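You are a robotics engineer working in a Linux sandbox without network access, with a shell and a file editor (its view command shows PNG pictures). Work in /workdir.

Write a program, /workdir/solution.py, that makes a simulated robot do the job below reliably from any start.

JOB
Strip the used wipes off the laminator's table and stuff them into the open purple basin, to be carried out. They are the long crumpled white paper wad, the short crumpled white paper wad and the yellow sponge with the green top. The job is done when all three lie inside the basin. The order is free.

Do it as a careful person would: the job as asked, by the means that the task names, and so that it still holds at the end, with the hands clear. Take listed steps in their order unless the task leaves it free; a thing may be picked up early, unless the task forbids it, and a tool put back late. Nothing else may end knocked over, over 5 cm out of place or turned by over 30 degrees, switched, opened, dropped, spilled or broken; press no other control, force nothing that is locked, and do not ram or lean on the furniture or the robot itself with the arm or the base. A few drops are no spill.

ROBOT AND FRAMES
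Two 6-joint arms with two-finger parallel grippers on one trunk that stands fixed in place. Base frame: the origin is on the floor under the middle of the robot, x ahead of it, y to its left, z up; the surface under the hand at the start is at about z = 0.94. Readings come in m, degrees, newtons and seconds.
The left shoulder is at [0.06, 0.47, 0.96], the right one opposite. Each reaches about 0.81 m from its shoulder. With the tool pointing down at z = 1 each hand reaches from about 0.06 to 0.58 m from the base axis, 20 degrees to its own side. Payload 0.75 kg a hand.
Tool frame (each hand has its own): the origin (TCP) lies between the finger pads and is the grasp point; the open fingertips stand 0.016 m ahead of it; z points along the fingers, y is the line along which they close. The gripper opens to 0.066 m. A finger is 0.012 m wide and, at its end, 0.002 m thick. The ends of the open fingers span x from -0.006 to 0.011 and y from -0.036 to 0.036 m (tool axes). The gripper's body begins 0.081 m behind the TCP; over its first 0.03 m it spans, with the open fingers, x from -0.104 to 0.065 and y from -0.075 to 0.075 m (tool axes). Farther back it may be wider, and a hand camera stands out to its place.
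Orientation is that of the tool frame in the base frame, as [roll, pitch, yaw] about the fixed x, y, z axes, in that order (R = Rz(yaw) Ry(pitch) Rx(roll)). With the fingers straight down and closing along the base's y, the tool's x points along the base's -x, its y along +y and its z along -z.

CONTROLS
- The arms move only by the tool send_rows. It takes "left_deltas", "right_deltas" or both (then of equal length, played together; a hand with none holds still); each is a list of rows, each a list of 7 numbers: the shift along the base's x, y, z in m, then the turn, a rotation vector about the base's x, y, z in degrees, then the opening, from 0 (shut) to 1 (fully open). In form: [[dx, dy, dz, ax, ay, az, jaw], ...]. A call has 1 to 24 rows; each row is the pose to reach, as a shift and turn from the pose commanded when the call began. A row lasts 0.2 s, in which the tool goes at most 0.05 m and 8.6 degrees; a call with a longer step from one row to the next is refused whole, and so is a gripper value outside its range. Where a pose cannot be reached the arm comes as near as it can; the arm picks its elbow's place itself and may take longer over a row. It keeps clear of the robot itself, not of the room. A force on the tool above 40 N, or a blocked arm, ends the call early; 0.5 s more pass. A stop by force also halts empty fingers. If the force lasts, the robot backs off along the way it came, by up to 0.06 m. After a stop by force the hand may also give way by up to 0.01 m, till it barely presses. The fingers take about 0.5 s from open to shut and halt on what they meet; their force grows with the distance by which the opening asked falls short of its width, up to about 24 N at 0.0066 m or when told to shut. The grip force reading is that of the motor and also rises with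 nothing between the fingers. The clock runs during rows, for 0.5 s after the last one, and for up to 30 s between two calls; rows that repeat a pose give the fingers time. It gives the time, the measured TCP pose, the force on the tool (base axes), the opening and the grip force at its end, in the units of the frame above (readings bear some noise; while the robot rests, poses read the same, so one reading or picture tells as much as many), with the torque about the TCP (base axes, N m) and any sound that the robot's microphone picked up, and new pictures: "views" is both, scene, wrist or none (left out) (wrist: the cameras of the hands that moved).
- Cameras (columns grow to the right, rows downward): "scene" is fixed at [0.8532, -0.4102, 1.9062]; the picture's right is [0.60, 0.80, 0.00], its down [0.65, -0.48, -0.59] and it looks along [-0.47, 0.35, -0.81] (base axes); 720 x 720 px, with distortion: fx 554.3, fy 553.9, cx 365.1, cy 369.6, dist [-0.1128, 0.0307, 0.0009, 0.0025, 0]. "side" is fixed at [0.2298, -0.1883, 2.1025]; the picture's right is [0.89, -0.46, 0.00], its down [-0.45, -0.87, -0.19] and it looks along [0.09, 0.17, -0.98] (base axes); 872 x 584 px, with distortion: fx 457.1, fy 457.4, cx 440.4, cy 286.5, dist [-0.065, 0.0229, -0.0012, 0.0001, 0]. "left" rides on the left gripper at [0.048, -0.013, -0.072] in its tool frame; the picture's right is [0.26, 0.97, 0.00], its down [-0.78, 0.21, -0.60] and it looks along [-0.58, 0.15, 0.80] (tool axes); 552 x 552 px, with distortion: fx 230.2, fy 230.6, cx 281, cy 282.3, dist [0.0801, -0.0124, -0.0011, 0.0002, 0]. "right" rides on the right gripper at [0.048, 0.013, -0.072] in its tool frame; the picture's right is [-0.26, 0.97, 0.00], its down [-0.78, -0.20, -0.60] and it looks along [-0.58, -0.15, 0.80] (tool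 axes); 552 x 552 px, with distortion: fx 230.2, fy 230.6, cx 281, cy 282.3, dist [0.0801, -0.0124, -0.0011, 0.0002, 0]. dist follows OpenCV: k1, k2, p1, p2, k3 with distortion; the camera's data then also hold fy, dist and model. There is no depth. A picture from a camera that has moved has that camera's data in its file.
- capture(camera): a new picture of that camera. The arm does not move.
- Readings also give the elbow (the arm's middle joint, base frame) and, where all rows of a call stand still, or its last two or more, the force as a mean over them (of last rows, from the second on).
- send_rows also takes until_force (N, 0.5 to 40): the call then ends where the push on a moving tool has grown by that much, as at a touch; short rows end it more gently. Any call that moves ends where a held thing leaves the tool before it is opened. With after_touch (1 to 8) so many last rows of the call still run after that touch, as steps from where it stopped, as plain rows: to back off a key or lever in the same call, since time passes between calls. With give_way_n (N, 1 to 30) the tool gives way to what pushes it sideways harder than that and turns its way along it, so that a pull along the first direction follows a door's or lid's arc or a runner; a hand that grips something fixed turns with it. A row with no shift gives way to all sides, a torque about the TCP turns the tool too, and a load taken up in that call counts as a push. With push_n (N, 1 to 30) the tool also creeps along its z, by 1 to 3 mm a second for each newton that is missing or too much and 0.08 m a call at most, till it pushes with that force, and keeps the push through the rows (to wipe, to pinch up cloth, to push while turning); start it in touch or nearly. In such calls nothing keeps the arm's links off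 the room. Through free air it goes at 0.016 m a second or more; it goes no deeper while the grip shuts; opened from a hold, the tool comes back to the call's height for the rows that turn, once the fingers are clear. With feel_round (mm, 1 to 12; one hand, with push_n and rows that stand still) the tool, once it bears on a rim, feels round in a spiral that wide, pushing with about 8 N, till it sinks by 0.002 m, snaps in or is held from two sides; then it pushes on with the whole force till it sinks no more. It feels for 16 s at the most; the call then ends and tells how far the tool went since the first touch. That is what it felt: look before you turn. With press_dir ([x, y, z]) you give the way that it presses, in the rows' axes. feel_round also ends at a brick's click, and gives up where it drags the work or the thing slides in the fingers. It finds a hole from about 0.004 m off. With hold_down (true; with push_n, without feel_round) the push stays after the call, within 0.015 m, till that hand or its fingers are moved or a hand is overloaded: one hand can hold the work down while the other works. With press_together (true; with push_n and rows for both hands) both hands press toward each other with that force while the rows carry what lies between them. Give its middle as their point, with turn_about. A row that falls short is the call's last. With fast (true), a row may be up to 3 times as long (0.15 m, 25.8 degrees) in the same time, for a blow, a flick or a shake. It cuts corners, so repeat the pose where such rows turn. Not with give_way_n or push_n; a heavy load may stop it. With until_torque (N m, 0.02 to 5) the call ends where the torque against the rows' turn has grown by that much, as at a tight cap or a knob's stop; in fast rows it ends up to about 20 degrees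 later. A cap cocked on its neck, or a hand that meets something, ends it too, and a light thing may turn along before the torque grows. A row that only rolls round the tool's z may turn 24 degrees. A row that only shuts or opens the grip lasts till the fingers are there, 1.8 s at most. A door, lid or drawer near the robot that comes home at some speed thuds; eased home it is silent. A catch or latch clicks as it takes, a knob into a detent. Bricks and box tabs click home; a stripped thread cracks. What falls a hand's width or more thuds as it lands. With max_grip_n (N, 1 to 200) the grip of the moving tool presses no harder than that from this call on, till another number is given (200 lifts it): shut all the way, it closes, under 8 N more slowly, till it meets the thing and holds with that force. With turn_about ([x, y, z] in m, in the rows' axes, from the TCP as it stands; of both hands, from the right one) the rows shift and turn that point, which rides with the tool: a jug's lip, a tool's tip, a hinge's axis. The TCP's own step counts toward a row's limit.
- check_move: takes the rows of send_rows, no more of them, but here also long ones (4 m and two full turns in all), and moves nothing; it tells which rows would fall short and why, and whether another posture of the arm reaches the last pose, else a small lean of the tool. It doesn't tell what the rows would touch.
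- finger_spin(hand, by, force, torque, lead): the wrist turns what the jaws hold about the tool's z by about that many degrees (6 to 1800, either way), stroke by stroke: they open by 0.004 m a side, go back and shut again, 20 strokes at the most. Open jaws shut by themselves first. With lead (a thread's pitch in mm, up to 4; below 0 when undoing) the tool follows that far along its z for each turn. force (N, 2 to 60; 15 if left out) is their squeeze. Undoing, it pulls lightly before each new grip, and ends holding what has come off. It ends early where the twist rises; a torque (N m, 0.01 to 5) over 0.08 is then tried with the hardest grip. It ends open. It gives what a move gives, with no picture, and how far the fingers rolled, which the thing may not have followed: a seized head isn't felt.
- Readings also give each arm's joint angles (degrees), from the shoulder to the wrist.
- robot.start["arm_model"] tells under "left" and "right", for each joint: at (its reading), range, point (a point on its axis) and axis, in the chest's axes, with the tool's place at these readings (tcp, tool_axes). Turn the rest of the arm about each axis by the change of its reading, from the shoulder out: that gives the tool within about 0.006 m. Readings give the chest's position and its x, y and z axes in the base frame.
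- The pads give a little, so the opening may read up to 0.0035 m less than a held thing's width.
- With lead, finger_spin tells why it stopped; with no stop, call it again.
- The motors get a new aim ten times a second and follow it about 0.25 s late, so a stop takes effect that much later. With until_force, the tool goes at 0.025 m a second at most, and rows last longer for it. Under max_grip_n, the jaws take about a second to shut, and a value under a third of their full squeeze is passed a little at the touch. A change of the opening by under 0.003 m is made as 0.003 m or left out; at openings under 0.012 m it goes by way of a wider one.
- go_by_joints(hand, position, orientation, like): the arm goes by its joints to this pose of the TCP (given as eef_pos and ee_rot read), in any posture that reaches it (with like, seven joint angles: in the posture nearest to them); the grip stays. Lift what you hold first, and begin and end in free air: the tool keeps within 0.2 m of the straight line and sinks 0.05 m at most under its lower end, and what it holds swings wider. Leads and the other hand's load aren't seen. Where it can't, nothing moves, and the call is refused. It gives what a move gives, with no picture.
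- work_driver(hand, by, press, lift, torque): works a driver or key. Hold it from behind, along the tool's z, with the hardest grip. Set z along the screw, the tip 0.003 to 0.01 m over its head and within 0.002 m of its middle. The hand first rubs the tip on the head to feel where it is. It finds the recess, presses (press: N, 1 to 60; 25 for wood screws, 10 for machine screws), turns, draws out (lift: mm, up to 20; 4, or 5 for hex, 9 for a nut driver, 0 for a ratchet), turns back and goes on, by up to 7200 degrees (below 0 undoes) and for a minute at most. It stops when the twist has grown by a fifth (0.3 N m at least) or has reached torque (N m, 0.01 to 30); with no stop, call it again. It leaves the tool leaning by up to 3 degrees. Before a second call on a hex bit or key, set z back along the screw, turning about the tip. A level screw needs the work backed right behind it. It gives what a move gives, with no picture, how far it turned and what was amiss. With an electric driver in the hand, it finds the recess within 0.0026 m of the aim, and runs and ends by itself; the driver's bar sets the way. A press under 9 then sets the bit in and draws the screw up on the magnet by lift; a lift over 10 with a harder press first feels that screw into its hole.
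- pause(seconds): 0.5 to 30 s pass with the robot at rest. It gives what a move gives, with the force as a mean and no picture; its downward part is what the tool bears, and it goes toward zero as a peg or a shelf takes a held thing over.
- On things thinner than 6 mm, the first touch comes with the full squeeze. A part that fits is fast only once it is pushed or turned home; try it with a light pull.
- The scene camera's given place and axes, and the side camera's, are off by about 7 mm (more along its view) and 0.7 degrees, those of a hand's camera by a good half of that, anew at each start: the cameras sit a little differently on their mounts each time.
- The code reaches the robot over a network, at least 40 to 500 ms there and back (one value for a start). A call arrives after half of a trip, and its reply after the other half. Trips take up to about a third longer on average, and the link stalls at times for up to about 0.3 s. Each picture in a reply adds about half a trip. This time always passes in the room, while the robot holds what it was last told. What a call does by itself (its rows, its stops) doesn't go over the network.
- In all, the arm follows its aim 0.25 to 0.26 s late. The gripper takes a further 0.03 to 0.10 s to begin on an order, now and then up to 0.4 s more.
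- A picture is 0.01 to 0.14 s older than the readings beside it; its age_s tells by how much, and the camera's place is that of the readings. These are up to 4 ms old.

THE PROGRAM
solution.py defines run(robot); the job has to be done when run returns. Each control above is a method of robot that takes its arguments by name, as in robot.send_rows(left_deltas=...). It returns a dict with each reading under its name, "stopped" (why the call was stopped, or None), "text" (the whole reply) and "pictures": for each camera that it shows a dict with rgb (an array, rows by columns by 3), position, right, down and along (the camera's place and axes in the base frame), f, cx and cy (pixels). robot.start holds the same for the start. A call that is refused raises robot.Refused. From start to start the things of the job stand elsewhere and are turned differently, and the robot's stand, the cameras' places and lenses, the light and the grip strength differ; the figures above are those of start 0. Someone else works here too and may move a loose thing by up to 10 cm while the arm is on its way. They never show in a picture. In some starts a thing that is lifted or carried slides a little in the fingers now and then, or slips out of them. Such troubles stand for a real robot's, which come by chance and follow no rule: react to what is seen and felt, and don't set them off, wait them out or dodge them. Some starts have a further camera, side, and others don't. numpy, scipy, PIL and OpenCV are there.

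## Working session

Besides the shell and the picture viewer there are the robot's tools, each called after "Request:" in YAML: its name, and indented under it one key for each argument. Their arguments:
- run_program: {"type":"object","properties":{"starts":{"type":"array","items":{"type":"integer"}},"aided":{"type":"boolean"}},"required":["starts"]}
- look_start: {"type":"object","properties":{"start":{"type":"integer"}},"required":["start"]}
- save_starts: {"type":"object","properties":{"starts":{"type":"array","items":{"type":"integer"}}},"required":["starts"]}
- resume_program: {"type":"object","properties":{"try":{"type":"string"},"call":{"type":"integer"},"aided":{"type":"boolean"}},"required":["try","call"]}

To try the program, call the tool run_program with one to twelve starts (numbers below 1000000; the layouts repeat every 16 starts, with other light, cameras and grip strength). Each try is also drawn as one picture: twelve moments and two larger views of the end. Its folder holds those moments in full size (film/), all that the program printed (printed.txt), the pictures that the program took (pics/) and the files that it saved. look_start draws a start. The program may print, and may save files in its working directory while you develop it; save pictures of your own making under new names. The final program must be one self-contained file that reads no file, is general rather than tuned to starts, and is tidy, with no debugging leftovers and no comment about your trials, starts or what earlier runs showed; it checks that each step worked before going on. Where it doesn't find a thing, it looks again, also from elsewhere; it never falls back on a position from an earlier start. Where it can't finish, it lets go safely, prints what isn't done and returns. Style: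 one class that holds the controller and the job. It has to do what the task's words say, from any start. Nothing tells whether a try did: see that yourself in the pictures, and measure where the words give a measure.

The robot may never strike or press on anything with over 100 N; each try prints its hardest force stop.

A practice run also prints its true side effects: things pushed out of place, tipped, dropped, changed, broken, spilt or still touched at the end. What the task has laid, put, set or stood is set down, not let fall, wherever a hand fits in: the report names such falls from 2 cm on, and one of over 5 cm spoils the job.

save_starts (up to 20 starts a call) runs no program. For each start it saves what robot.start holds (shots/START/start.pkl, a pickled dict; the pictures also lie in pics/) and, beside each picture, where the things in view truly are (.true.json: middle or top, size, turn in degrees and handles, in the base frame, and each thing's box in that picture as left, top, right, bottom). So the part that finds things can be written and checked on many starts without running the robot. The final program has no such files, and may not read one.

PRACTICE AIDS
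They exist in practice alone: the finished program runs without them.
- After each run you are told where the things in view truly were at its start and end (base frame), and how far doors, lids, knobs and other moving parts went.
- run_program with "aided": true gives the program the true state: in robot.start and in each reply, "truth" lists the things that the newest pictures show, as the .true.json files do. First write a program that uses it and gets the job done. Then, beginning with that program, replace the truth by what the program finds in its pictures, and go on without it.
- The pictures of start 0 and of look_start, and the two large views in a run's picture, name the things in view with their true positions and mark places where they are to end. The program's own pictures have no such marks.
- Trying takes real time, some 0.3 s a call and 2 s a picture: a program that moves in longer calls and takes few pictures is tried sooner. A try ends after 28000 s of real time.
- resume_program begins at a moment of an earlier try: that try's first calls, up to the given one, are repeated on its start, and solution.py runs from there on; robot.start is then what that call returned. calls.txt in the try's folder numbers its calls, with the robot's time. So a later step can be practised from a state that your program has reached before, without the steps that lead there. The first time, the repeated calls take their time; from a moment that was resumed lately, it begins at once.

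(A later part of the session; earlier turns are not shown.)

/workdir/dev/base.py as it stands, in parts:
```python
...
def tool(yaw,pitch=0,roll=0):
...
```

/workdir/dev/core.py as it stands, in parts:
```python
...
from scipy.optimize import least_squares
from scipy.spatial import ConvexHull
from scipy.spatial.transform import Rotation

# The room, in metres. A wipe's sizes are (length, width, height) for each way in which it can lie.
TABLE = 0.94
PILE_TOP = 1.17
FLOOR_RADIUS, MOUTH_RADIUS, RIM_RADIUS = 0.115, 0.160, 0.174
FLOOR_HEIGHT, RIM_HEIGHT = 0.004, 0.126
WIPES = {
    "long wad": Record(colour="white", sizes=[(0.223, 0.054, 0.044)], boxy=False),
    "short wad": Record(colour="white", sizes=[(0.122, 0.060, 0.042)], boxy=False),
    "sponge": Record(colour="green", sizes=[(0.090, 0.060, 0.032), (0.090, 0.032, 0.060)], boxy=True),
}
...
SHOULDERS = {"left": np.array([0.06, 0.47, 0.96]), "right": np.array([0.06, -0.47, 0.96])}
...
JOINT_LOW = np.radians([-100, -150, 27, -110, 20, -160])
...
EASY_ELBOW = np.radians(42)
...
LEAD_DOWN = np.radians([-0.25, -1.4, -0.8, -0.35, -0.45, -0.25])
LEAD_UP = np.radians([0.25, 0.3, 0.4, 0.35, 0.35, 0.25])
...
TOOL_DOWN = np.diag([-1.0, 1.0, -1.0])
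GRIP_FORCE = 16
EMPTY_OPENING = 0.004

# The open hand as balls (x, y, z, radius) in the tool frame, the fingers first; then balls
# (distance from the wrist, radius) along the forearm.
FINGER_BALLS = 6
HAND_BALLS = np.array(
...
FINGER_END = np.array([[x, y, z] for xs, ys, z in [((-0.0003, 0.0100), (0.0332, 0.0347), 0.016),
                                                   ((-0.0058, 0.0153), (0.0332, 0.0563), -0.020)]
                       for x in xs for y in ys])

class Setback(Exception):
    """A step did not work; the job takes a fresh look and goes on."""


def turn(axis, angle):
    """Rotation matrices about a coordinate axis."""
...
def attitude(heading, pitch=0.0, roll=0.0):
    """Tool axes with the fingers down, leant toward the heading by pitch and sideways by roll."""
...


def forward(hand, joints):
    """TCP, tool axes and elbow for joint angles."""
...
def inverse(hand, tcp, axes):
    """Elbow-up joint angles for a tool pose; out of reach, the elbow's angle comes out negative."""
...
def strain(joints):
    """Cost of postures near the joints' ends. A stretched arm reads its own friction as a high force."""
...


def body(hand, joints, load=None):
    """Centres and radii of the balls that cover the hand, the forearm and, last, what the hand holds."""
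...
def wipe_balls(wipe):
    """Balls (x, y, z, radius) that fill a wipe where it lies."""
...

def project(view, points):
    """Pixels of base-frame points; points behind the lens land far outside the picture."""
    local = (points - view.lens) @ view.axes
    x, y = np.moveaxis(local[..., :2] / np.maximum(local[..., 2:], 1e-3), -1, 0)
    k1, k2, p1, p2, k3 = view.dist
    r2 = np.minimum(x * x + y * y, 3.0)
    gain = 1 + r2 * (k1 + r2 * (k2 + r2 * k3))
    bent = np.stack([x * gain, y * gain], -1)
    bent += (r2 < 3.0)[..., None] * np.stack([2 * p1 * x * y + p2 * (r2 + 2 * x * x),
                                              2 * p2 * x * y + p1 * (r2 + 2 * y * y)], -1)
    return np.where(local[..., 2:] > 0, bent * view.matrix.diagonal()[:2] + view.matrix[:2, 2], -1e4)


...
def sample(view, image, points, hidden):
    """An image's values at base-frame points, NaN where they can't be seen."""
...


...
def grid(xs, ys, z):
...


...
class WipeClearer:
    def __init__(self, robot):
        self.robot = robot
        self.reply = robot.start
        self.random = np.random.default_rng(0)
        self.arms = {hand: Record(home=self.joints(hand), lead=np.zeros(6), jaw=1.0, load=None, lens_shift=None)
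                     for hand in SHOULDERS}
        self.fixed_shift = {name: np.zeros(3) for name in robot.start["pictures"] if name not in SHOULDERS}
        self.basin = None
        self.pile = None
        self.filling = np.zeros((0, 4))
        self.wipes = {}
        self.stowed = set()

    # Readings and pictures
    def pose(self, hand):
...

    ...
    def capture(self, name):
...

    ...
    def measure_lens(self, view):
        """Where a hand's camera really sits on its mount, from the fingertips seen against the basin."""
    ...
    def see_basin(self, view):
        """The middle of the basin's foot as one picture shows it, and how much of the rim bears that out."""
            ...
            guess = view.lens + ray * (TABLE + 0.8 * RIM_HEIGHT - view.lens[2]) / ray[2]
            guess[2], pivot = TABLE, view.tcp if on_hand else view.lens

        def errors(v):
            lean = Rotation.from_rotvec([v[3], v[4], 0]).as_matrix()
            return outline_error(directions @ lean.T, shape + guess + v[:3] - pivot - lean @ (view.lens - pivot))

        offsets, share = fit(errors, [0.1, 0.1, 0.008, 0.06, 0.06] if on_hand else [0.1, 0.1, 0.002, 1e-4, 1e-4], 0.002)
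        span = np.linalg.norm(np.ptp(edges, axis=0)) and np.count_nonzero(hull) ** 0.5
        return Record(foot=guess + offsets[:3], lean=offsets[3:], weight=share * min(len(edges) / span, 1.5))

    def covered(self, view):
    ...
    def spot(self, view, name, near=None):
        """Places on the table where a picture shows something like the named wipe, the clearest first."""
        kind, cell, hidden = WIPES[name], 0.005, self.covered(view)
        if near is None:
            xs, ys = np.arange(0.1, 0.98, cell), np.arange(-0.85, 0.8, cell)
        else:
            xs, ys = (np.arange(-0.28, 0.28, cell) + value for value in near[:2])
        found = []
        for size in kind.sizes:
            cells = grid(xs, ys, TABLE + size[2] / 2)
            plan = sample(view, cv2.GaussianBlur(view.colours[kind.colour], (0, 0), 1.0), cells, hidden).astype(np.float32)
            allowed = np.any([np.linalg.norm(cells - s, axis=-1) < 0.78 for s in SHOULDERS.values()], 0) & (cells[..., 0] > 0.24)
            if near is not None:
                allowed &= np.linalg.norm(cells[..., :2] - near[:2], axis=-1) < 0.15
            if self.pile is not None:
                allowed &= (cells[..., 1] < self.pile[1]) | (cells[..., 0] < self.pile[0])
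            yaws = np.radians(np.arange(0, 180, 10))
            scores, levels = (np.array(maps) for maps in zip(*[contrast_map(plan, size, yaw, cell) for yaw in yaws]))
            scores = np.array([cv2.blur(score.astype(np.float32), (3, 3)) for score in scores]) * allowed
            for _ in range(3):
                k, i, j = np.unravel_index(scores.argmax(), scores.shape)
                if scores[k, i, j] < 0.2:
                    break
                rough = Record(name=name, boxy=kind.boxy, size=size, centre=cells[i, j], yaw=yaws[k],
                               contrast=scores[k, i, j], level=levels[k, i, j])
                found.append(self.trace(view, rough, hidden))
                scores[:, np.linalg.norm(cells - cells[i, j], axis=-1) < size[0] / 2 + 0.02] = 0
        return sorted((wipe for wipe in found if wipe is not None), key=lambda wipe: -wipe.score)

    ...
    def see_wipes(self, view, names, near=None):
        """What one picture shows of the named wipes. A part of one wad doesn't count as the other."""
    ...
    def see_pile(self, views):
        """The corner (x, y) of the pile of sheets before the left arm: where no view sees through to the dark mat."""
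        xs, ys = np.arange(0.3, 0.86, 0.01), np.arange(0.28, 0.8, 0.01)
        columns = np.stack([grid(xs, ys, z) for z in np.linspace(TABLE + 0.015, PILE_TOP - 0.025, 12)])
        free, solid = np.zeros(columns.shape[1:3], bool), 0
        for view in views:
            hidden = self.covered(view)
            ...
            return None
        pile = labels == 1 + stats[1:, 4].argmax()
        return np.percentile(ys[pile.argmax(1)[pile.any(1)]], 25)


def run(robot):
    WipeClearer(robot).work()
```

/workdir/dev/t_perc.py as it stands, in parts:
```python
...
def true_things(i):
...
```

View /tmp/m.png

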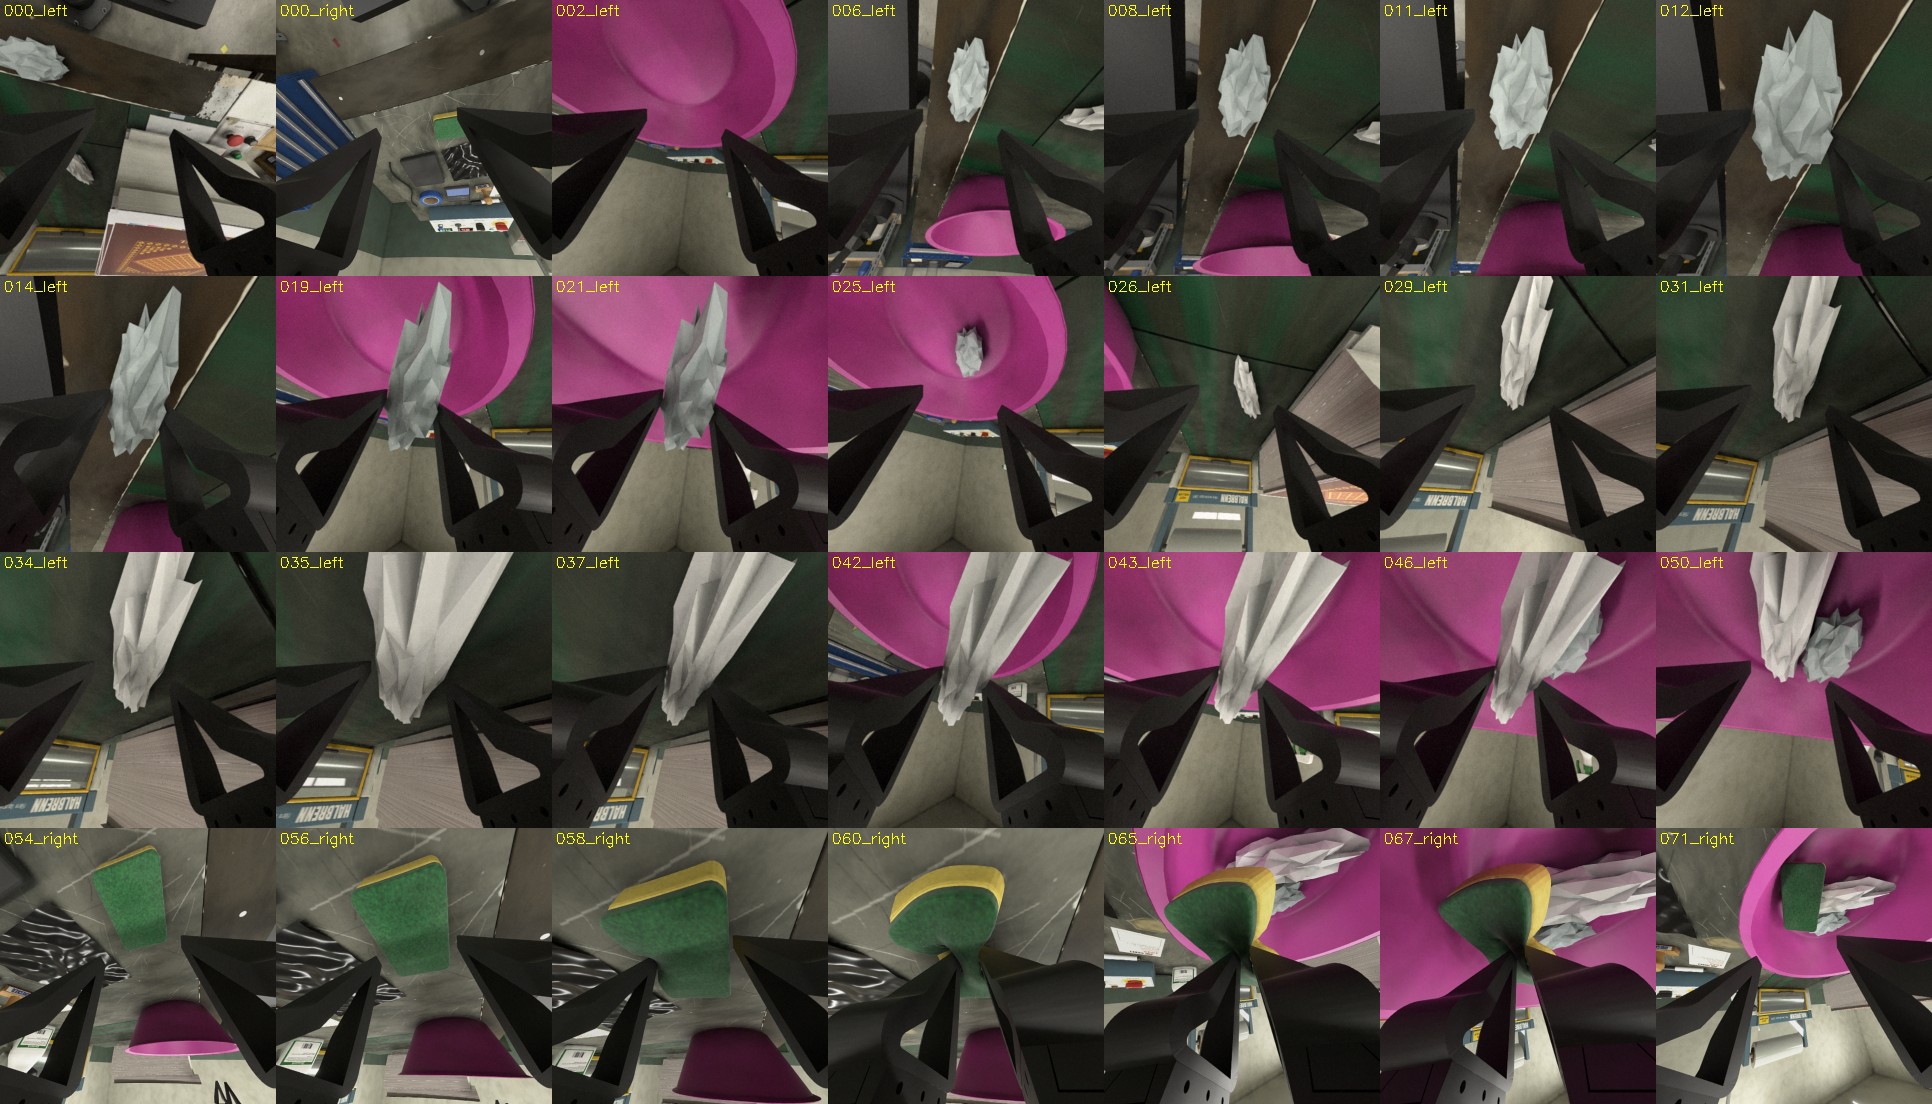

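```bash
cd /workdir && cp dev/core.py dev/core_v0.py && python3 - <<'EOF'
s=open('dev/core.py').read()
s=s.replace('''class Setback(Exception):
    """A step did not work; the job takes a fresh look and goes on."""


''','')
s=s.replace('''GRIP_FORCE = 16
EMPTY_OPENING = 0.004
''','''GRIP_FORCE = 16
EMPTY_OPENING = 0.004
TIP_HEIGHT = 0.006
HOVER_HEIGHT = 0.14
MARGIN = 0.035
''')
s=s.replace('''def project(view, points):''','''def grasp_pose(wipe, choice, height=0.0):
    """The tool's pose for a choice (place along the wipe, spin, pitch, roll), backed off along the fingers to a height."""
    along, spin, pitch, roll = np.moveaxis(choice, -1, 0)
    axes = attitude(wipe.yaw + spin, pitch, roll)
    fingers = axes[..., 2]
    tips = np.r_[FINGER_END[:4], FINGER_END[:4] * [1, -1, 1]]
    rise = TIP_HEIGHT - wipe.size[2] / 2 - (axes[..., 2, :] @ tips.T).min(-1) + height
    middle = wipe.centre + along[..., None] * turn(2, wipe.yaw)[:, 0]
    return middle + fingers * (rise / np.minimum(fingers[..., 2], -0.2))[..., None], axes


def squeeze(gaps, margin):
    """Cost that rises steeply as gaps close to less than a margin."""
    return (np.maximum(1 - gaps / margin, 0) ** 3).sum(-1)


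def segment_distance(points, start, end):
    way = np.subtract(end, start)
    share = np.clip((points - start) @ way / (way @ way), 0, 1)
    return np.linalg.norm(points - start - share[..., None] * way, axis=-1)


def half_turns(angle):
    """An angle brought to within a quarter turn of zero: a wipe looks the same from both ends."""
    return (angle + np.pi / 2) % np.pi - np.pi / 2


def project(view, points):''')
s=s.replace('''        self.arms = {hand: Record(home=self.joints(hand), lead=np.zeros(6), jaw=1.0, load=None, lens_shift=None)
                     for hand in SHOULDERS}
        self.fixed_shift = {name: np.zeros(3) for name in robot.start["pictures"] if name not in SHOULDERS}
        self.basin = None
        self.pile = None
        self.filling = np.zeros((0, 4))
        self.wipes = {}
        self.stowed = set()
''','''        self.arms = {hand: Record(home=self.joints(hand), lead=np.zeros(6), load=None, pickup=None, lens_shift=None)
                     for hand in SHOULDERS}
        self.fixed_shift = {name: np.zeros(3) for name in robot.start["pictures"] if name not in SHOULDERS}
        self.hand = None
        self.basin = None
        self.pile = None
        self.filling = np.zeros((0, 4))
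        self.filled = {"white": 0.0, "green": 0.0}
        self.wipes = {}
        self.decoys = []
        self.stowed = set()
''')
s=s.replace('''        span = np.linalg.norm(np.ptp(edges, axis=0)) and np.count_nonzero(hull) ** 0.5
        return Record(foot=guess + offsets[:3], lean=offsets[3:], weight=share * min(len(edges) / span, 1.5))
''','''        weight = share * min(len(edges) / np.count_nonzero(hull) ** 0.5, 1.5)
        return Record(foot=guess + offsets[:3], lean=offsets[3:], weight=weight) if weight > 0.25 else None

    def see_filling(self, view):
        """Notes where things lie in the basin, and how much of its floor each colour covers."""
        steps = np.arange(-0.13, 0.131, 0.01)
        cells = self.basin + grid(steps, steps, 0.03)
        cells = cells[np.linalg.norm(cells - self.basin, axis=-1) < 0.135]
        taken = sample(view, ~view.purple, cells, view.hidden) > 0.5
        green = sample(view, view.colours["green"], cells, view.hidden) > 0.35
        self.filled = {"white": (taken & ~green).sum() * 1e-4, "green": (taken & green).sum() * 1e-4}
        spots = np.unique(np.round((cells[taken] - self.basin) / 0.02), axis=0) * [0.02, 0.02, 0] + [0, 0, 0.03]
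        self.filling = np.c_[spots, np.full(len(spots), 0.014)]
''')
s=s.replace('''            cells = grid(xs, ys, TABLE + size[2] / 2)
''','''            cells = grid(xs, ys, self.basin[2] + size[2] / 2)
''')
s=s.replace('''            if self.pile is not None:
                allowed &= (cells[..., 1] < self.pile[1]) | (cells[..., 0] < self.pile[0])
''','''            allowed &= (cells[..., 1] < self.pile[1]) | (cells[..., 0] < self.pile[0] - 0.04)
''')
i=s.index('        pile = labels == 1 + stats[1:, 4].argmax()')
s=s[:i]+'''        pile = labels == 1 + stats[1:, 4].argmax()
        return np.percentile(ys[pile.argmax(1)[pile.any(1)]], 25)

    def note_wipes(self, views):
        """Keeps the likeliest place of each wipe that is still out; cameras that agree bear each other out."""
        names = [name for name in WIPES if name not in self.stowed]
        sightings = [wipe for view in views for wipe in self.see_wipes(view, names)]
        for wipe in self.wipes.values():
            wipe.trust *= 0.8
        for wipe in sightings:
            alike = [other for other in sightings
                     if other.name == wipe.name and np.linalg.norm(other.centre - wipe.centre) < 0.05]
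            scores = [other.score for other in alike]
            doubts = sum(name == wipe.name and np.linalg.norm(place - wipe.centre) < 0.05 for name, place in self.decoys)
            doubts += (wipe.centre[1] > self.pile[1]) + (wipe.size != WIPES[wipe.name].sizes[0])
            trust = (sum(scores) + wipe.score) / 2 * 0.5 ** doubts
            if trust > (self.wipes[wipe.name].trust if wipe.name in self.wipes else 0.1):
                centre = np.average([other.centre for other in alike], 0, scores)
                self.wipes[wipe.name] = Record(**{**vars(wipe), "centre": centre, "trust": trust})

    def note_basin(self, views):
        """Finds the basin with the fixed cameras, or follows it when it has been moved."""
        seen = [basin for basin in map(self.see_basin, views) if basin is not None]
        if seen:
            foot = np.average([basin.foot for basin in seen], 0, [basin.weight ** 2 for basin in seen])
            if self.basin is None:
                self.basin = foot
            elif np.linalg.norm(foot[:2] - self.basin[:2]) > 0.03:
                self.basin = np.r_[foot[:2], self.basin[2]]
        if self.basin is None:
            raise RuntimeError("the basin is not in sight")

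    def look_round(self, *more):
        views = [self.capture(name) for name in self.fixed_shift]
        self.note_basin(views)
        if self.pile is None:
            side = self.see_pile(views + list(more))
            self.pile = np.array([forward("left", self.arms["left"].home)[0][0] + 0.08, 0.4 if side is None else side])
        self.note_wipes(views + list(more))

    # Planning

    def search(self, cost, middle, spread, rounds=24, count=120):
        """Cross-entropy search for the cheapest choice; gives it and its cost."""
        best = middle = np.array(middle, float)
        scatter = np.diag(np.square(spread))
        for _ in range(rounds):
            choices = self.random.multivariate_normal(middle, scatter, count)
            choices[0] = best
            costs = cost(choices)
            elite = choices[np.argsort(costs)[:count // 7]]
            scatter = 0.55 * scatter + 0.45 * (elite - middle).T @ (elite - middle) / len(elite)
            best, middle = elite[0], elite.mean(0)
        return best, costs.min()

    def gaps(self, hand, joints, without=None):
        """For each ball of the arm and its load: the gap to basin and pile, to the table, and to the wipes that lie about."""
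        centres, radii = body(hand, joints, self.arms[hand].load)
        local = centres - self.basin
        section = np.stack([np.hypot(local[..., 0], local[..., 1]), local[..., 2]], -1)
        mouth = (MOUTH_RADIUS, RIM_HEIGHT)
        basin = np.minimum(segment_distance(section, (FLOOR_RADIUS, 0.0), mouth),
                           segment_distance(section, mouth, (RIM_RADIUS, RIM_HEIGHT)))
        outside = (centres - [*self.pile, PILE_TOP]) * [-1, -1, 1]
        pile = np.linalg.norm(np.maximum(outside, 0), axis=-1) + np.minimum(outside.max(-1), 0)
        balls = np.concatenate([self.filling + [*self.basin, 0]]
                               + [wipe_balls(wipe) for name, wipe in self.wipes.items() if name != without])
        loose, low = np.ones(basin.shape), local[..., 2] < 0.11
        if len(balls) and low.any():
            loose[low] = (cdist(centres[low], balls[:, :3]) - balls[:, 3]).min(-1)
        return Record(walls=np.minimum(basin, pile) - radii, table=local[..., 2] - radii, loose=loose - radii, section=section)

    def plan_grasp(self, hand, wipe):
        """How best to take a wipe: square across it, near its middle, within reach and clear of everything else."""
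        heights = np.linspace(0, HOVER_HEIGHT, 6)
        slack = wipe.size[0] / 2 - 0.03

        def postures(choices):
            return inverse(hand, *grasp_pose(wipe, choices[:, None], heights))

        def cost(choices):
            along, spin, pitch, roll = choices.T
            joints = postures(choices)
            gaps = self.gaps(hand, joints, wipe.name)
            near = 3 * squeeze(gaps.walls, MARGIN) + squeeze(gaps.loose, 0.02) + squeeze(gaps.table[..., FINGER_BALLS:], 0.02)
            stiffness = 4 if wipe.boxy else 1
            return ((near + strain(joints)).max(-1) + 0.05 * joints[:, 0, 5] ** 2
                    + 1.5 * (along * np.cos(spin) / slack + 0.2) ** 2 + 3 * (along / slack) ** 6
                    + 2 * (pitch - 0.35) ** 2 + 30 * np.maximum(np.abs(pitch) - 0.8, 0) ** 2
                    + stiffness * (8 * roll ** 2 + 20 * half_turns(spin) ** 2) + 200 * np.maximum(np.abs(roll) - 0.55, 0) ** 2)

        choice, price = min((self.search(cost, [0, spin, 0.3, 0], [slack / 3, 0.1, 0.3, 0.2]) for spin in (0, np.pi)),
                            key=lambda result: result[1])
        joints = postures(choice[None])
        usable = joints[..., 2].min() > JOINT_LOW[2] - 0.05 and self.gaps(hand, joints).walls.min() > 0.002
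        return choice, price if usable else np.inf

    def plan_release(self, hand):
        """The posture in which to let go: the load low in the basin and the hand well clear of the rim."""
        held = len(self.arms[hand].load)
        way = self.basin - SHOULDERS[hand]
        heading = np.arctan2(way[1], way[0])

        def postures(choices):
            axes = (attitude(heading, choices[:, 3], choices[:, 4]) @ turn(2, choices[:, 5]))[:, None]
            return inverse(hand, self.basin + choices[:, None, :3] - np.array([[0], [0.04]]) * axes[..., 2], axes)

        def cost(choices):
            joints = postures(choices)
            gaps = self.gaps(hand, joints)
            radius, height = np.moveaxis(gaps.section[:, 0, -held:], -1, 0)
            wall = FLOOR_RADIUS + (MOUTH_RADIUS - FLOOR_RADIUS) * np.minimum(height / RIM_HEIGHT, 1)
            under = np.minimum(gaps.table[:, 0] - FLOOR_HEIGHT, gaps.loose[:, 0])
            return (strain(joints).max(-1) + 3 * squeeze(gaps.walls[..., :-held], MARGIN).max(-1)
                    + 3 * squeeze(wall - radius - self.arms[hand].load[:, 3], 0.02) + 2 * squeeze(under, 0.012)
                    + 35 * height.mean(-1) + 25 * under[:, -held:].min(-1) + 0.3 * choices[:, 5] ** 2)

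        choice, _ = min((self.search(cost, [0, 0, 0.1, 0.6, 0, spin], [0.04, 0.04, 0.03, 0.15, 0.15, 0.4], 30)
                         for spin in (-0.6, 0, 0.6)), key=lambda result: result[1])
        joints = postures(choice[None])[0, 0]
        gaps = self.gaps(hand, joints)
        if gaps.walls[:-held].min() < 0.005 or gaps.section[-held:, 0].max() > MOUTH_RADIUS:
            raise RuntimeError("the hand can't reach into the basin")
        return joints

    def plan_route(self, hand, goal, without=None):
        """A smooth curve of postures from where the arm is to a goal, above the basin's rim as far as can be."""
        ends = np.array([self.joints(hand), goal])
        ceiling = min(self.gaps(hand, ends).table.min(), RIM_HEIGHT + MARGIN)

        def curve(choices, count):
            t = np.linspace(0, 1, count)[:, None]
            return (ends[0] + t * (ends[1] - ends[0])
                    + 3 * t * (1 - t) * ((1 - t) * choices[:, None, :6] + t * choices[:, None, 6:]))

        def cost(choices):
            joints = curve(choices, 22)
            gaps = self.gaps(hand, joints, without)
            near = 3 * squeeze(gaps.walls, MARGIN) + squeeze(gaps.loose, 0.012) + squeeze(gaps.table - ceiling + 0.02, 0.02)
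            return (near + strain(joints)).sum(-1) / 4 + 2 * np.square(choices).sum(-1)

        needed = min(self.gaps(hand, ends).walls.min() - 0.004, 0.008)
        for lift in (0.1, 0.3, 0.5):
            choice, _ = self.search(cost, np.tile([0, -lift, 0, 0, 0, 0], 2), np.tile([0.1, 0.12, 0.12, 0.1, 0.12, 0.12], 2), 22, 84)
            joints = curve(choice[None], 60)[0]
            if self.gaps(hand, joints).walls.min() > needed and joints[:, 2].min() > JOINT_LOW[2] - 0.08:
                return joints
        raise RuntimeError("there is no clear way for the arm")

    def lookout(self, hand, target, pitch):
        """A posture from which the hand's camera overlooks a place, with hand and load above the rim."""
        way = target[:2] - SHOULDERS[hand][:2]
        axes = attitude(np.arctan2(way[1], way[0]), pitch)
        load = self.arms[hand].load
        hang = 0 if load is None else (load[:, 3] - load[:, :3] @ axes[2]).max()
        height = self.basin[2] + RIM_HEIGHT + max(0.085, hang + 0.05)
        distance = np.linalg.norm(way)
        for reach in np.arange(max(distance - 0.12, 0.25), 0.2, -0.01):
            joints = inverse(hand, np.r_[SHOULDERS[hand][:2] + way * reach / distance, height], axes)
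            if joints[2] > EASY_ELBOW and self.gaps(hand, joints).walls.min() > 0.025:
                break
        return joints

    # Moving

    def holding(self, hand):
        return self.reply[hand + "_opening"] > EMPTY_OPENING

    def follow(self, hand, path, pace=0.028, look=False):
        """Drives an arm through postures, leading its joints against their friction. With look, gives the hand's view."""
        arm = self.arms[hand]
        path = np.r_[[self.joints(hand)], path]
        tcp, axes, _ = forward(hand, path)
        turns = Rotation.from_matrix(axes[1:] @ np.swapaxes(axes[:-1], 1, 2)).magnitude()
        steps = np.maximum(np.linalg.norm(np.diff(tcp, axis=0), axis=1) / pace, turns / np.radians(5))
        progress = np.r_[0, np.cumsum(steps + 1e-6)]
        marks = np.linspace(0, progress[-1], int(progress[-1]) + 2)[1:]
        path = np.array([np.interp(marks, progress, angles) for angles in path.T]).T
        path = np.r_[path, path[-1:], path[-1:]]
        stops = 0
        while len(path):
            part, before = path[:24], self.joints(hand)
            origin, origin_axes, _ = forward(hand, before + arm.lead)
            rows, wanted = [], arm.lead
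            for joints in part:
                wanted = np.clip(wanted + 6 * (joints - before), LEAD_DOWN, LEAD_UP)
                arm.lead, before = arm.lead + np.clip(wanted - arm.lead, -0.012, 0.012), joints
                tcp, axes, _ = forward(hand, joints + arm.lead)
                twist = Rotation.from_matrix(axes @ origin_axes.T).as_rotvec(degrees=True)
                rows.append(np.r_[tcp - origin, twist, arm.load is None].tolist())
            self.reply = self.robot.send_rows(**{hand + "_deltas": rows})
            stopped = self.reply["stopped"]
            if stopped:
                arm.lead, stops = np.zeros(6), stops + 1
                self.reply = self.robot.pause(seconds=1.0)
            if arm.load is not None and not self.holding(hand):
                arm.load = None
                raise RuntimeError("it slipped out of the fingers")
            if not stopped:
                path = path[24:]
            elif stops < 4 and self.joints(hand)[2] < EASY_ELBOW:
                here = self.joints(hand)
                path = path[np.linalg.norm(part - here, axis=1).argmin():]
                path = np.r_[[(here + path[0]) / 2], path]
            else:
                raise RuntimeError(stopped)
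        return self.capture(hand) if look else None

    def slide(self, hand, tcp, axes, pace=0.02, look=False):
        """A straight move of the tool."""
        start, start_axes = self.pose(hand)
        shares = np.linspace(0, 1, 9)[1:, None]
        twist = Rotation.from_matrix(axes @ start_axes.T).as_rotvec()
        path = inverse(hand, start + shares * (tcp - start), Rotation.from_rotvec(shares * twist).as_matrix() @ start_axes)
        return self.follow(hand, path, pace, look)

    def set_jaws(self, hand, opening):
        self.reply = self.robot.send_rows(**{hand + "_deltas": [[0, 0, 0, 0, 0, 0, opening]] * 4}, max_grip_n=GRIP_FORCE)

    def let_go(self, hand):
        """Opens the fingers and draws them back out of the way."""
        self.arms[hand].load = None
        self.set_jaws(hand, 1)
        tcp, axes = self.pose(hand)
        if tcp[2] < self.basin[2] + RIM_HEIGHT:
            self.slide(hand, tcp - 0.04 * axes[:, 2], axes)

    def park(self):
        if self.hand is not None:
            self.follow(self.hand, self.plan_route(self.hand, self.arms[self.hand].home))
            self.hand = None

    # The job

    def survey(self, hand):
        """Looks into the basin with a hand's camera. From then on places are measured as that arm reaches them."""
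        arm = self.arms[hand]
        if self.hand != hand:
            self.park()
            self.hand = hand
        for _ in range(3):
            view = self.follow(hand, self.plan_route(hand, self.lookout(hand, self.basin, 0.52)), look=True)
            if arm.lens_shift is None:
                arm.lens_shift = self.measure_lens(view)
                view = self.capture(hand)
            seen = self.see_basin(view)
            if seen is None:
                self.look_round()
                continue
            moved, self.basin = np.linalg.norm(seen.foot - self.basin), seen.foot
            if moved < 0.04:
                view.axes = Rotation.from_rotvec([*seen.lean, 0]).as_matrix() @ view.axes
                view.lens = view.tcp + Rotation.from_rotvec([*seen.lean, 0]).apply(view.lens - view.tcp)
                return view
        raise RuntimeError("the hand's camera doesn't show the basin")

    def locate(self, name):
        """Where a wipe lies. If the fixed cameras don't show it, the arms move aside and the hands' cameras search."""
        self.look_round()
        places = [np.array([x, side * y]) for side in (1, -1) for x, y in ((0.4, 0.25), (0.7, 0.3), (0.6, 0.0), (0.3, 0.0))]
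        for place in sorted(places + [np.array([0.45, -0.6])], key=lambda place: (place[1] < 0) == (self.hand != "right")):
            if name in self.wipes and self.wipes[name].trust > 0.3 * (0.6 if WIPES[name].boxy else 1):
                break
            hand = "left" if place[1] >= 0 else "right"
            if hand != self.hand:
                self.see_filling(self.survey(hand))
            self.look_round(self.follow(hand, self.plan_route(hand, self.lookout(hand, place, 0.0)), look=True))
        if name not in self.wipes:
            raise RuntimeError("it is nowhere in sight")
        return self.wipes[name]

    def sight(self, view, wipe):
        """The wipe as the hand's camera shows it now, near where it was."""
        found = self.see_wipes(view, [wipe.name], wipe.centre)
        if not found:
            self.decoys.append((wipe.name, self.wipes.pop(wipe.name).centre))
            raise RuntimeError("it isn't under the hand")
        seen = found[0]
        seen.yaw, seen.trust = wipe.yaw + half_turns(seen.yaw - wipe.yaw), 1.0
        self.wipes[wipe.name] = seen
        return seen

    def line_up(self, hand, wipe):
        """Brings the open fingers by sight to just above a wipe; gives the wipe's place and the grasp."""
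        for _ in range(4):
            planned = wipe
            choice, price = self.plan_grasp(hand, wipe)
            if not np.isfinite(price):
                raise RuntimeError("the hand can't get at it")
            view = self.follow(hand, self.plan_route(hand, inverse(hand, *grasp_pose(wipe, choice, HOVER_HEIGHT))), look=True)
            last = wipe.size[2] + 0.006
            for height in (0.085, last, last, last, None):
                wipe = self.sight(view, wipe)
                if np.linalg.norm((wipe.centre - planned.centre)[:2]) > 0.03 or abs(wipe.yaw - planned.yaw) > 0.25:
                    break
                tcp, axes = self.pose(hand)
                aim, aim_axes = grasp_pose(wipe, choice, last)
                miss = np.abs((aim - tcp) @ axes)
                askew = abs(aim_axes[:, 0] @ axes[:, 1])
                if height is None or (miss < [0.008, 0.002 if wipe.boxy else 0.003, 0.012]).all() and askew < 0.06:
                    return wipe, choice
                view = self.slide(hand, *grasp_pose(wipe, choice, height), look=True)
        raise RuntimeError("it doesn't stay in place")

    def pick(self, hand, wipe):
        arm = self.arms[hand]
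        wipe, choice = self.line_up(hand, wipe)
        self.slide(hand, *grasp_pose(wipe, choice), pace=0.008)
        self.set_jaws(hand, 0)
        if not self.holding(hand):
            raise RuntimeError("the fingers shut on nothing")
        tcp, axes = self.pose(hand)
        balls = wipe_balls(self.wipes.pop(wipe.name))
        square = turn(2, half_turns(choice[1]))
        arm.load, arm.pickup = np.c_[(balls[:, :3] - tcp) @ square.T @ axes, balls[:, 3]], (tcp, axes)
        self.slide(hand, *grasp_pose(wipe, choice, HOVER_HEIGHT))

    def stow(self, hand):
        """Carries the load to the basin, sees whether that still stands where it did, and lays the load in."""
        self.survey(hand)
        self.follow(hand, self.plan_route(hand, self.plan_release(hand)), pace=0.016)
        self.let_go(hand)

    def clear(self, name):
        """Takes one wipe into the basin and looks whether it has arrived, also when it was lost on the way."""
        wipe = self.locate(name)
        hand = min(SHOULDERS, key=lambda side: self.plan_grasp(side, wipe)[1])
        if hand != self.hand:
            self.see_filling(self.survey(hand))
        colour = WIPES[name].colour
        before, released = self.filled[colour], False
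        try:
            self.pick(hand, wipe)
            self.stow(hand)
            released = True
        except (RuntimeError, self.robot.Refused) as trouble:
            print(f"The {name} isn't in yet: {trouble}")
            self.put_back(hand)
        self.see_filling(self.survey(hand))
        gain = (self.filled[colour] - before) / (wipe.size[0] * wipe.size[1])
        if gain > (0.1 if released else 0.4):
            self.stowed.add(name)
            self.wipes.pop(name, None)

    def put_back(self, hand):
        """Empties a hand safely: what it still holds goes back to where it was picked up."""
        arm = self.arms[hand]
        if arm.load is not None:
            tcp, axes = arm.pickup
            self.follow(hand, self.plan_route(hand, inverse(hand, tcp - 0.1 * axes[:, 2], axes)))
            self.slide(hand, tcp + [0, 0, 0.005], axes, pace=0.012)
        self.let_go(hand)

    def work(self):
        tries = dict.fromkeys(WIPES, 0)
        while todo := [name for name in WIPES if name not in self.stowed and tries[name] < 6]:
            name = min(todo, key=lambda name: tries[name] // 2)
            tries[name] += 1
            try:
                self.clear(name)
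            except (RuntimeError, self.robot.Refused) as trouble:
                print(f"The {name} isn't in yet: {trouble}")
        self.park()
        left = [name for name in WIPES if name not in self.stowed]
        print("Not done, not seen in the basin: " + ", ".join(left) if left else "All three wipes lie in the basin.")


def run(robot):
    WipeClearer(robot).work()
'''
s=s.replace('from scipy.spatial import ConvexHull\n','from scipy.spatial import ConvexHull\nfrom scipy.spatial.distance import cdist\n')
s=s.replace('FINGER_BALLS = 6','FINGER_BALLS = 6')
open('dev/core.py','w').write(s)
EOF
cat > dev/t_plan.py <<'EOF'
"""kinematic-only check of the planner with true places"""
import pickle,sys,time; sys.path.insert(0,'dev'); sys.path.insert(0,'.')
from core import *
from t_perc import true_things
from multiprocessing import Pool
np.set_printoptions(precision=3,suppress=True,linewidth=220)
class Fake(WipeClearer):
    def setq(s,h,q):
        p,R,_=forward(h,q); s.reply=dict(s.reply); s.reply[h+'_eef_pos']=p; s.reply[h+'_ee_rot']=Rotation.from_matrix(R).as_euler('xyz',degrees=True)
def mk(n,T):
    return Record(name=n,boxy=WIPES[n].boxy,size=WIPES[n].sizes[0],centre=np.r_[T[n][0][:2],TABLE+WIPES[n].sizes[0][2]/2],yaw=T[n][1])
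def one(i):
    s=pickle.load(open(f'shots/{i}/start.pkl','rb')); T=true_things(i); w=Fake(Record(start=s)); out=[]
    w.basin=np.r_[T['basin'][:2],TABLE]; w.pile=np.array([.38,T['pile'][1]]); w.wipes={n:mk(n,T) for n in WIPES}
    for n in WIPES:
      try:
        t0=time.process_time(); h='right' if n=='sponge' else 'left'; wp=w.wipes[n]; G=[]; E=[]
        def go(q):
            P=w.plan_route(h,q); G.append(w.gaps(h,P).walls.min()*1000); E.append(np.degrees(P[:,2].min())); w.setq(h,q)
        go(w.lookout(h,w.basin,.52))
        c,price=w.plan_grasp(h,wp); qg=inverse(h,*grasp_pose(wp,c[None],np.linspace(0,HOVER_HEIGHT,6)))
        o=f"{i:2d} {n[:5]} grasp a{c[0]*np.cos(c[1])*1000:4.0f} sp{np.degrees(half_turns(c[1])):4.0f} p{np.degrees(c[2]):4.0f} r{np.degrees(c[3]):4.0f} el{np.degrees(qg[:,2].min()):4.0f} wr{np.degrees(qg[0,5]):5.0f} gap{w.gaps(h,qg).walls.min()*1000:4.0f} c{price:5.1f}"
        go(qg[-1]); tcp,axes=grasp_pose(wp,c); b=wipe_balls(w.wipes.pop(n)); w.arms[h].load=np.c_[(b[:,:3]-tcp)@turn(2,half_turns(c[1])).T@axes,b[:,3]]
        go(w.lookout(h,w.basin,.52)); q=w.plan_release(h); g=w.gaps(h,q); k=len(b); go(q)
        R=forward(h,q)[1]; cen=body(h,q,w.arms[h].load)[0][-k:]-w.basin
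        o+=f" | rel low{(g.table[-k:].min()-.004)*1000:4.0f} loose{min(g.loose[-k:].min(),.099)*1000:4.0f} mid{(g.table[-k:].mean()-.004)*1000:4.0f} rho{np.linalg.norm(cen.mean(0)[:2])*1000:4.0f} hand{g.walls[:-k].min()*1000:4.0f} load{g.walls[-k:].min()*1000:4.0f} tilt{np.degrees(np.arccos(-R[2,2])):3.0f} el{np.degrees(q[2]):3.0f} wr{np.degrees(q[5]):4.0f}"
        w.filling=np.r_[w.filling,np.c_[cen[:,:2],np.full(k,.026),np.full(k,.024)]]; w.arms[h].load=None
        w.setq(h,inverse(h,forward(h,q)[0]-.04*R[:,2],R)); go(w.lookout(h,w.basin,.52))
        if n!='long wad': go(w.arms[h].home)
        out.append(o+f" | {np.round(G).astype(int)} el{min(E):3.0f} {time.process_time()-t0:.0f}s")
      except RuntimeError as e: out.append(f'{i} {n} FAIL {e} {G}'); w.arms[h].load=None; w.setq(h,w.arms[h].home)
    return out
if __name__=='__main__':
    R=sum(Pool(2).map(one,range(16)),[])
    for k in range(3): print('\n'.join(R[k::3]))
EOF
OMP_NUM_THREADS=1 python3 dev/t_plan.py
```

```text
 0 long  grasp a -16 sp  -0 p  20 r  -0 el  42 wr  -49 gap  80 c  0.0 | rel low   9 loose  99 mid  38 rho  29 hand  38 load  13 tilt 46 el 39 wr -19 | [28 44 43 13 22] el 39 3s
 1 long  grasp a -15 sp   0 p  19 r   3 el  42 wr    7 gap  31 c  0.0 | rel low   9 loose  99 mid  35 rho  33 hand  37 load  13 tilt 47 el 38 wr  23 | [28 31 31 13 23] el 38 3s
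 2 long  grasp a -17 sp  -0 p  23 r  -0 el  42 wr  -19 gap  91 c  0.0 | rel low   9 loose  99 mid  20 rho   4 hand  37 load  12 tilt 23 el 44 wr  -3 | [34 44 43 12 35] el 42 3s
 3 long  grasp a  -9 sp   2 p  21 r  14 el  39 wr   49 gap  26 c  0.6 | rel low   9 loose  99 mid  32 rho  28 hand  37 load  13 tilt 45 el 38 wr  21 | [28 31 14 13 22] el 38 3s
 4 long  grasp a  -4 sp   3 p  14 r  28 el  37 wr   81 gap  23 c  2.3 | rel low   8 loose  99 mid  33 rho  30 hand  43 load  15 tilt 46 el 39 wr  33 | [31 23 -5 15 26] el 39 3s
 5 long  grasp a -31 sp  -1 p  43 r  -5 el  41 wr  -42 gap  56 c  0.5 | rel low  59 loose  99 mid  73 rho  14 hand  16 load  28 tilt 46 el 33 wr -32 | [27 49 34 16 17] el 33 3s
 6 long  grasp a  -9 sp   2 p  24 r  13 el  41 wr   68 gap  28 c  0.6 | rel low   9 loose  99 mid  32 rho  23 hand  36 load  12 tilt 44 el 38 wr  16 | [28 30 19 12 21] el 38 3s
 7 long  grasp a -10 sp  -1 p  26 r  -5 el  40 wr  -15 gap  26 c  0.2 | rel low   9 loose  99 mid  19 rho   4 hand  37 load  11 tilt 27 el 42 wr  -7 | [32 35 34 11 32] el 40 3s
 8 long  grasp a -16 sp  -0 p  20 r  -0 el  52 wr  -22 gap  66 c  0.0 | rel low   9 loose  99 mid  25 rho  15 hand  32 load  12 tilt 37 el 39 wr -23 | [58 41 43 12 22] el 39 3s
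 9 long  grasp a  -8 sp   0 p  10 r   5 el  41 wr   26 gap  29 c  0.2 | rel low   8 loose  99 mid  37 rho  37 hand  29 load  14 tilt 52 el 39 wr  36 | [28 30 21 14 24] el 39 3s
10 long  grasp a -22 sp   0 p  29 r   0 el  42 wr    6 gap  83 c  0.1 | rel low  10 loose  99 mid  25 rho  21 hand  28 load  11 tilt 36 el 35 wr  40 | [31 46 38 11 22] el 35 3s
11 long  grasp a -19 sp   1 p  25 r   2 el  40 wr  -10 gap  30 c  0.1 | rel low   9 loose  99 mid  21 rho   4 hand  37 load  12 tilt 18 el 45 wr  -2 | [61 42 42 12 39] el 40 3s
12 long  grasp a -14 sp  -2 p  25 r -11 el  41 wr  -89 gap  33 c  0.5 | rel low   9 loose  99 mid  40 rho  23 hand  38 load  12 tilt 44 el 39 wr  14 | [28 37 24 12 21] el 39 3s
13 long  grasp a -12 sp  -3 p  26 r -17 el  40 wr  -91 gap  76 c  0.9 | rel low   9 loose  99 mid  31 rho  16 hand  33 load  12 tilt 40 el 38 wr  20 | [31 37 34 12 20] el 38 3s
14 long  grasp a -25 sp   1 p  34 r   4 el  41 wr   18 gap  29 c  0.2 | rel low   8 loose  99 mid  27 rho   5 hand  27 load  13 tilt 23 el 48 wr   2 | [32 29 29 13 28] el 47 3s
15 long  grasp a -14 sp  -2 p  27 r -12 el  41 wr  -89 gap  79 c  0.6 | rel low   9 loose  99 mid  20 rho   4 hand  33 load  12 tilt 27 el 41 wr -18 | [27 40 34 12 28] el 41 3s
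 0 short grasp a  -6 sp   0 p  18 r   0 el  93 wr   63 gap  79 c  0.1 | rel low  10 loose  28 mid  36 rho  65 hand  25 load  28 tilt 52 el 38 wr -41 | [68 66 54 25 25 28] el 38 3s
 1 short grasp a  -6 sp   0 p  19 r   0 el  77 wr   37 gap  42 c  0.0 | rel low   9 loose  33 mid  34 rho  65 hand  24 load  28 tilt 52 el 38 wr  30 | [67 59 43 24 23 27] el 38 3s
 2 short grasp a  -6 sp   0 p  19 r   0 el  79 wr   41 gap  36 c  0.0 | rel low  29 loose   9 mid  33 rho  68 hand  28 load  19 tilt 27 el 42 wr  26 | [76 46 37 19 40 33] el 42 3s
 3 short grasp a  -6 sp  -0 p  20 r  -0 el  86 wr   -1 gap  80 c  0.0 | rel low  18 loose   9 mid  43 rho  49 hand  32 load  38 tilt 53 el 40 wr  38 | [68 63 54 31 28 28] el 40 3s
 4 short grasp a  -6 sp   0 p  19 r   0 el  78 wr   50 gap  41 c  0.0 | rel low  23 loose   9 mid  44 rho  32 hand  38 load  51 tilt 46 el 40 wr  23 | [68 41 41 30 26 31] el 40 3s
 5 short grasp a  -6 sp  -0 p  18 r  -0 el  70 wr  -66 gap  57 c  0.1 | rel low  38 loose   9 mid  69 rho  37 hand  27 load  67 tilt 62 el 35 wr  -6 | [68 64 40 27 23 28] el 35 3s
 6 short grasp a  -6 sp  -0 p  21 r  -2 el  73 wr  -51 gap  31 c  0.1 | rel low  18 loose   9 mid  43 rho  54 hand  32 load  35 tilt 52 el 40 wr  39 | [68 49 37 31 27 28] el 40 3s
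 7 short grasp a  -6 sp   0 p  20 r   0 el  96 wr   17 gap  66 c  0.0 | rel low  23 loose   9 mid  37 rho  71 hand  29 load  15 tilt 39 el 42 wr  19 | [76 64 54 15 42 32] el 42 3s
 8 short grasp a  -6 sp   0 p  19 r   0 el  98 wr   49 gap  53 c  0.0 | rel low  11 loose  10 mid  35 rho  64 hand  26 load  23 tilt 50 el 40 wr -61 | [73 53 53 23 25 59] el 40 3s
 9 short grasp a  -6 sp  -0 p  16 r  -1 el  60 wr  -96 gap  31 c  0.2 | rel low  19 loose   9 mid  43 rho  33 hand  39 load  52 tilt 49 el 40 wr  26 | [68 41 33 31 26 28] el 40 3s
10 short grasp a  -5 sp   0 p   9 r   0 el  74 wr   74 gap  31 c  0.2 | rel low   9 loose  31 mid  38 rho  63 hand  25 load  37 tilt 48 el 40 wr  35 | [70 31 31 25 24 31] el 40 3s
11 short grasp a  -6 sp  -0 p  18 r  -0 el  65 wr  -89 gap  41 c  0.1 | rel low  37 loose   9 mid  43 rho  39 hand  29 load  53 tilt 26 el 42 wr   9 | [76 34 33 29 33 61] el 42 3s
12 short grasp a  -6 sp  -0 p  18 r   0 el  74 wr  -95 gap  71 c  0.1 | rel low  16 loose   9 mid  44 rho  65 hand  25 load  29 tilt 55 el 39 wr  42 | [68 56 34 25 26 28] el 39 3s
13 short grasp a  -6 sp   0 p  20 r   0 el  91 wr   11 gap  84 c  0.0 | rel low  16 loose   9 mid  41 rho  66 hand  26 load  25 tilt 54 el 40 wr  44 | [68 67 54 25 26 31] el 40 3s
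14 short grasp a  -6 sp  -0 p  19 r  -0 el  87 wr  -38 gap  41 c  0.0 | rel low  23 loose   9 mid  37 rho  70 hand  29 load  15 tilt 38 el 42 wr  38 | [76 50 38 15 41 32] el 42 3s
15 short grasp a  -6 sp  -0 p  20 r   0 el  94 wr    2 gap  60 c  0.0 | rel low  35 loose  10 mid  43 rho  35 hand  29 load  56 tilt 30 el 41 wr  -9 | [76 63 52 29 28 27] el 41 3s
 0 spong grasp a  -3 sp  -0 p  18 r  -0 el  69 wr  -93 gap 123 c  0.1 | rel low  28 loose   9 mid  38 rho  77 hand  26 load  20 tilt 37 el 41 wr   7 | [68 45 34 20 53 69] el 41 3s
 1 spong grasp a  -3 sp   0 p  18 r   0 el  84 wr   61 gap  66 c  0.1 | rel low  15 loose   8 mid  34 rho  75 hand  27 load  26 tilt 50 el 57 wr -34 | [69 46 39 26 26 69] el 56 3s
 2 spong grasp a  -3 sp  -0 p  17 r  -0 el  94 wr  -84 gap 131 c  0.1 | rel low  44 loose   8 mid  50 rho  27 hand  30 load  56 tilt 27 el 54 wr  -8 | [68 56 48 30 32 69] el 53 3s
 3 spong grasp a  -3 sp  -0 p  20 r  -0 el 103 wr  -15 gap 106 c  0.0 | rel low  26 loose   8 mid  39 rho  77 hand  26 load  17 tilt 40 el 42 wr -29 | [68 67 57 17 47 69] el 42 3s
 4 spong grasp a  -3 sp   0 p  19 r   0 el  87 wr   49 gap 143 c  0.0 | rel low  27 loose   8 mid  50 rho  78 hand  29 load  28 tilt 55 el 41 wr -16 | [69 63 54 28 27 69] el 41 3s
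 5 spong grasp a  -3 sp   0 p  20 r   0 el  85 wr   11 gap 112 c  0.0 | rel low  26 loose   9 mid  43 rho  79 hand  28 load  16 tilt 48 el 42 wr -37 | [70 57 50 16 36 70] el 42 3s
 6 spong grasp a  -3 sp  -0 p  18 r  -0 el  84 wr  -75 gap 143 c  0.1 | rel low  29 loose   9 mid  44 rho  78 hand  27 load  23 tilt 42 el 45 wr -32 | [68 54 43 23 43 69] el 44 3s
 7 spong grasp a  -3 sp  -0 p  20 r  -0 el  91 wr  -20 gap 185 c  0.0 | rel low  44 loose   9 mid  54 rho  41 hand  30 load  56 tilt 36 el 41 wr  19 | [70 64 56 30 27 71] el 41 3s
 8 spong grasp a  -3 sp   0 p  19 r   0 el  99 wr   36 gap 205 c  0.0 | rel low  48 loose   9 mid  72 rho  35 hand  27 load  72 tilt 62 el 36 wr  -6 | [68 68 60 27 25 68] el 36 3s
 9 spong grasp a  -3 sp  -0 p  18 r  -0 el  92 wr  -57 gap  78 c  0.1 | rel low  17 loose   9 mid  35 rho  81 hand  27 load  16 tilt 39 el 45 wr  14 | [68 56 45 16 42 69] el 42 3s
10 spong grasp a  -3 sp  -0 p  18 r  -0 el  87 wr  -61 gap 131 c  0.1 | rel low  31 loose   9 mid  46 rho  58 hand  29 load  36 tilt 44 el 41 wr -32 | [70 60 54 29 30 70] el 41 3s
11 spong grasp a  -3 sp   0 p  19 r   0 el  78 wr   54 gap 104 c  0.0 | rel low  45 loose   8 mid  61 rho  31 hand  34 load  64 tilt 44 el 39 wr -27 | [69 55 46 30 23 69] el 39 3s
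12 spong grasp a  -3 sp  -0 p  18 r   0 el  64 wr -103 gap 165 c  0.2 | rel low  47 loose   9 mid  51 rho  46 hand  31 load  45 tilt 24 el 45 wr  20 | [68 45 35 31 39 69] el 43 3s
13 spong grasp a  -3 sp   0 p  20 r   0 el  82 wr   22 gap  70 c  0.0 | rel low  42 loose   8 mid  58 rho  36 hand  33 load  58 tilt 44 el 40 wr -23 | [69 58 47 30 25 69] el 40 3s
14 spong grasp a  -3 sp  -0 p  19 r  -0 el  80 wr  -49 gap 103 c  0.0 | rel low  44 loose   8 mid  57 rho  12 hand  38 load  79 tilt 39 el 40 wr  24 | [70 58 49 31 25 70] el 40 3s
15 spong grasp a  -3 sp  -0 p  20 r  -0 el  92 wr  -20 gap 149 c  0.0 | rel low  47 loose   8 mid  51 rho  25 hand  31 load  58 tilt 26 el 81 wr   9 | [64 50 45 31 35 65] el 79 3s
```

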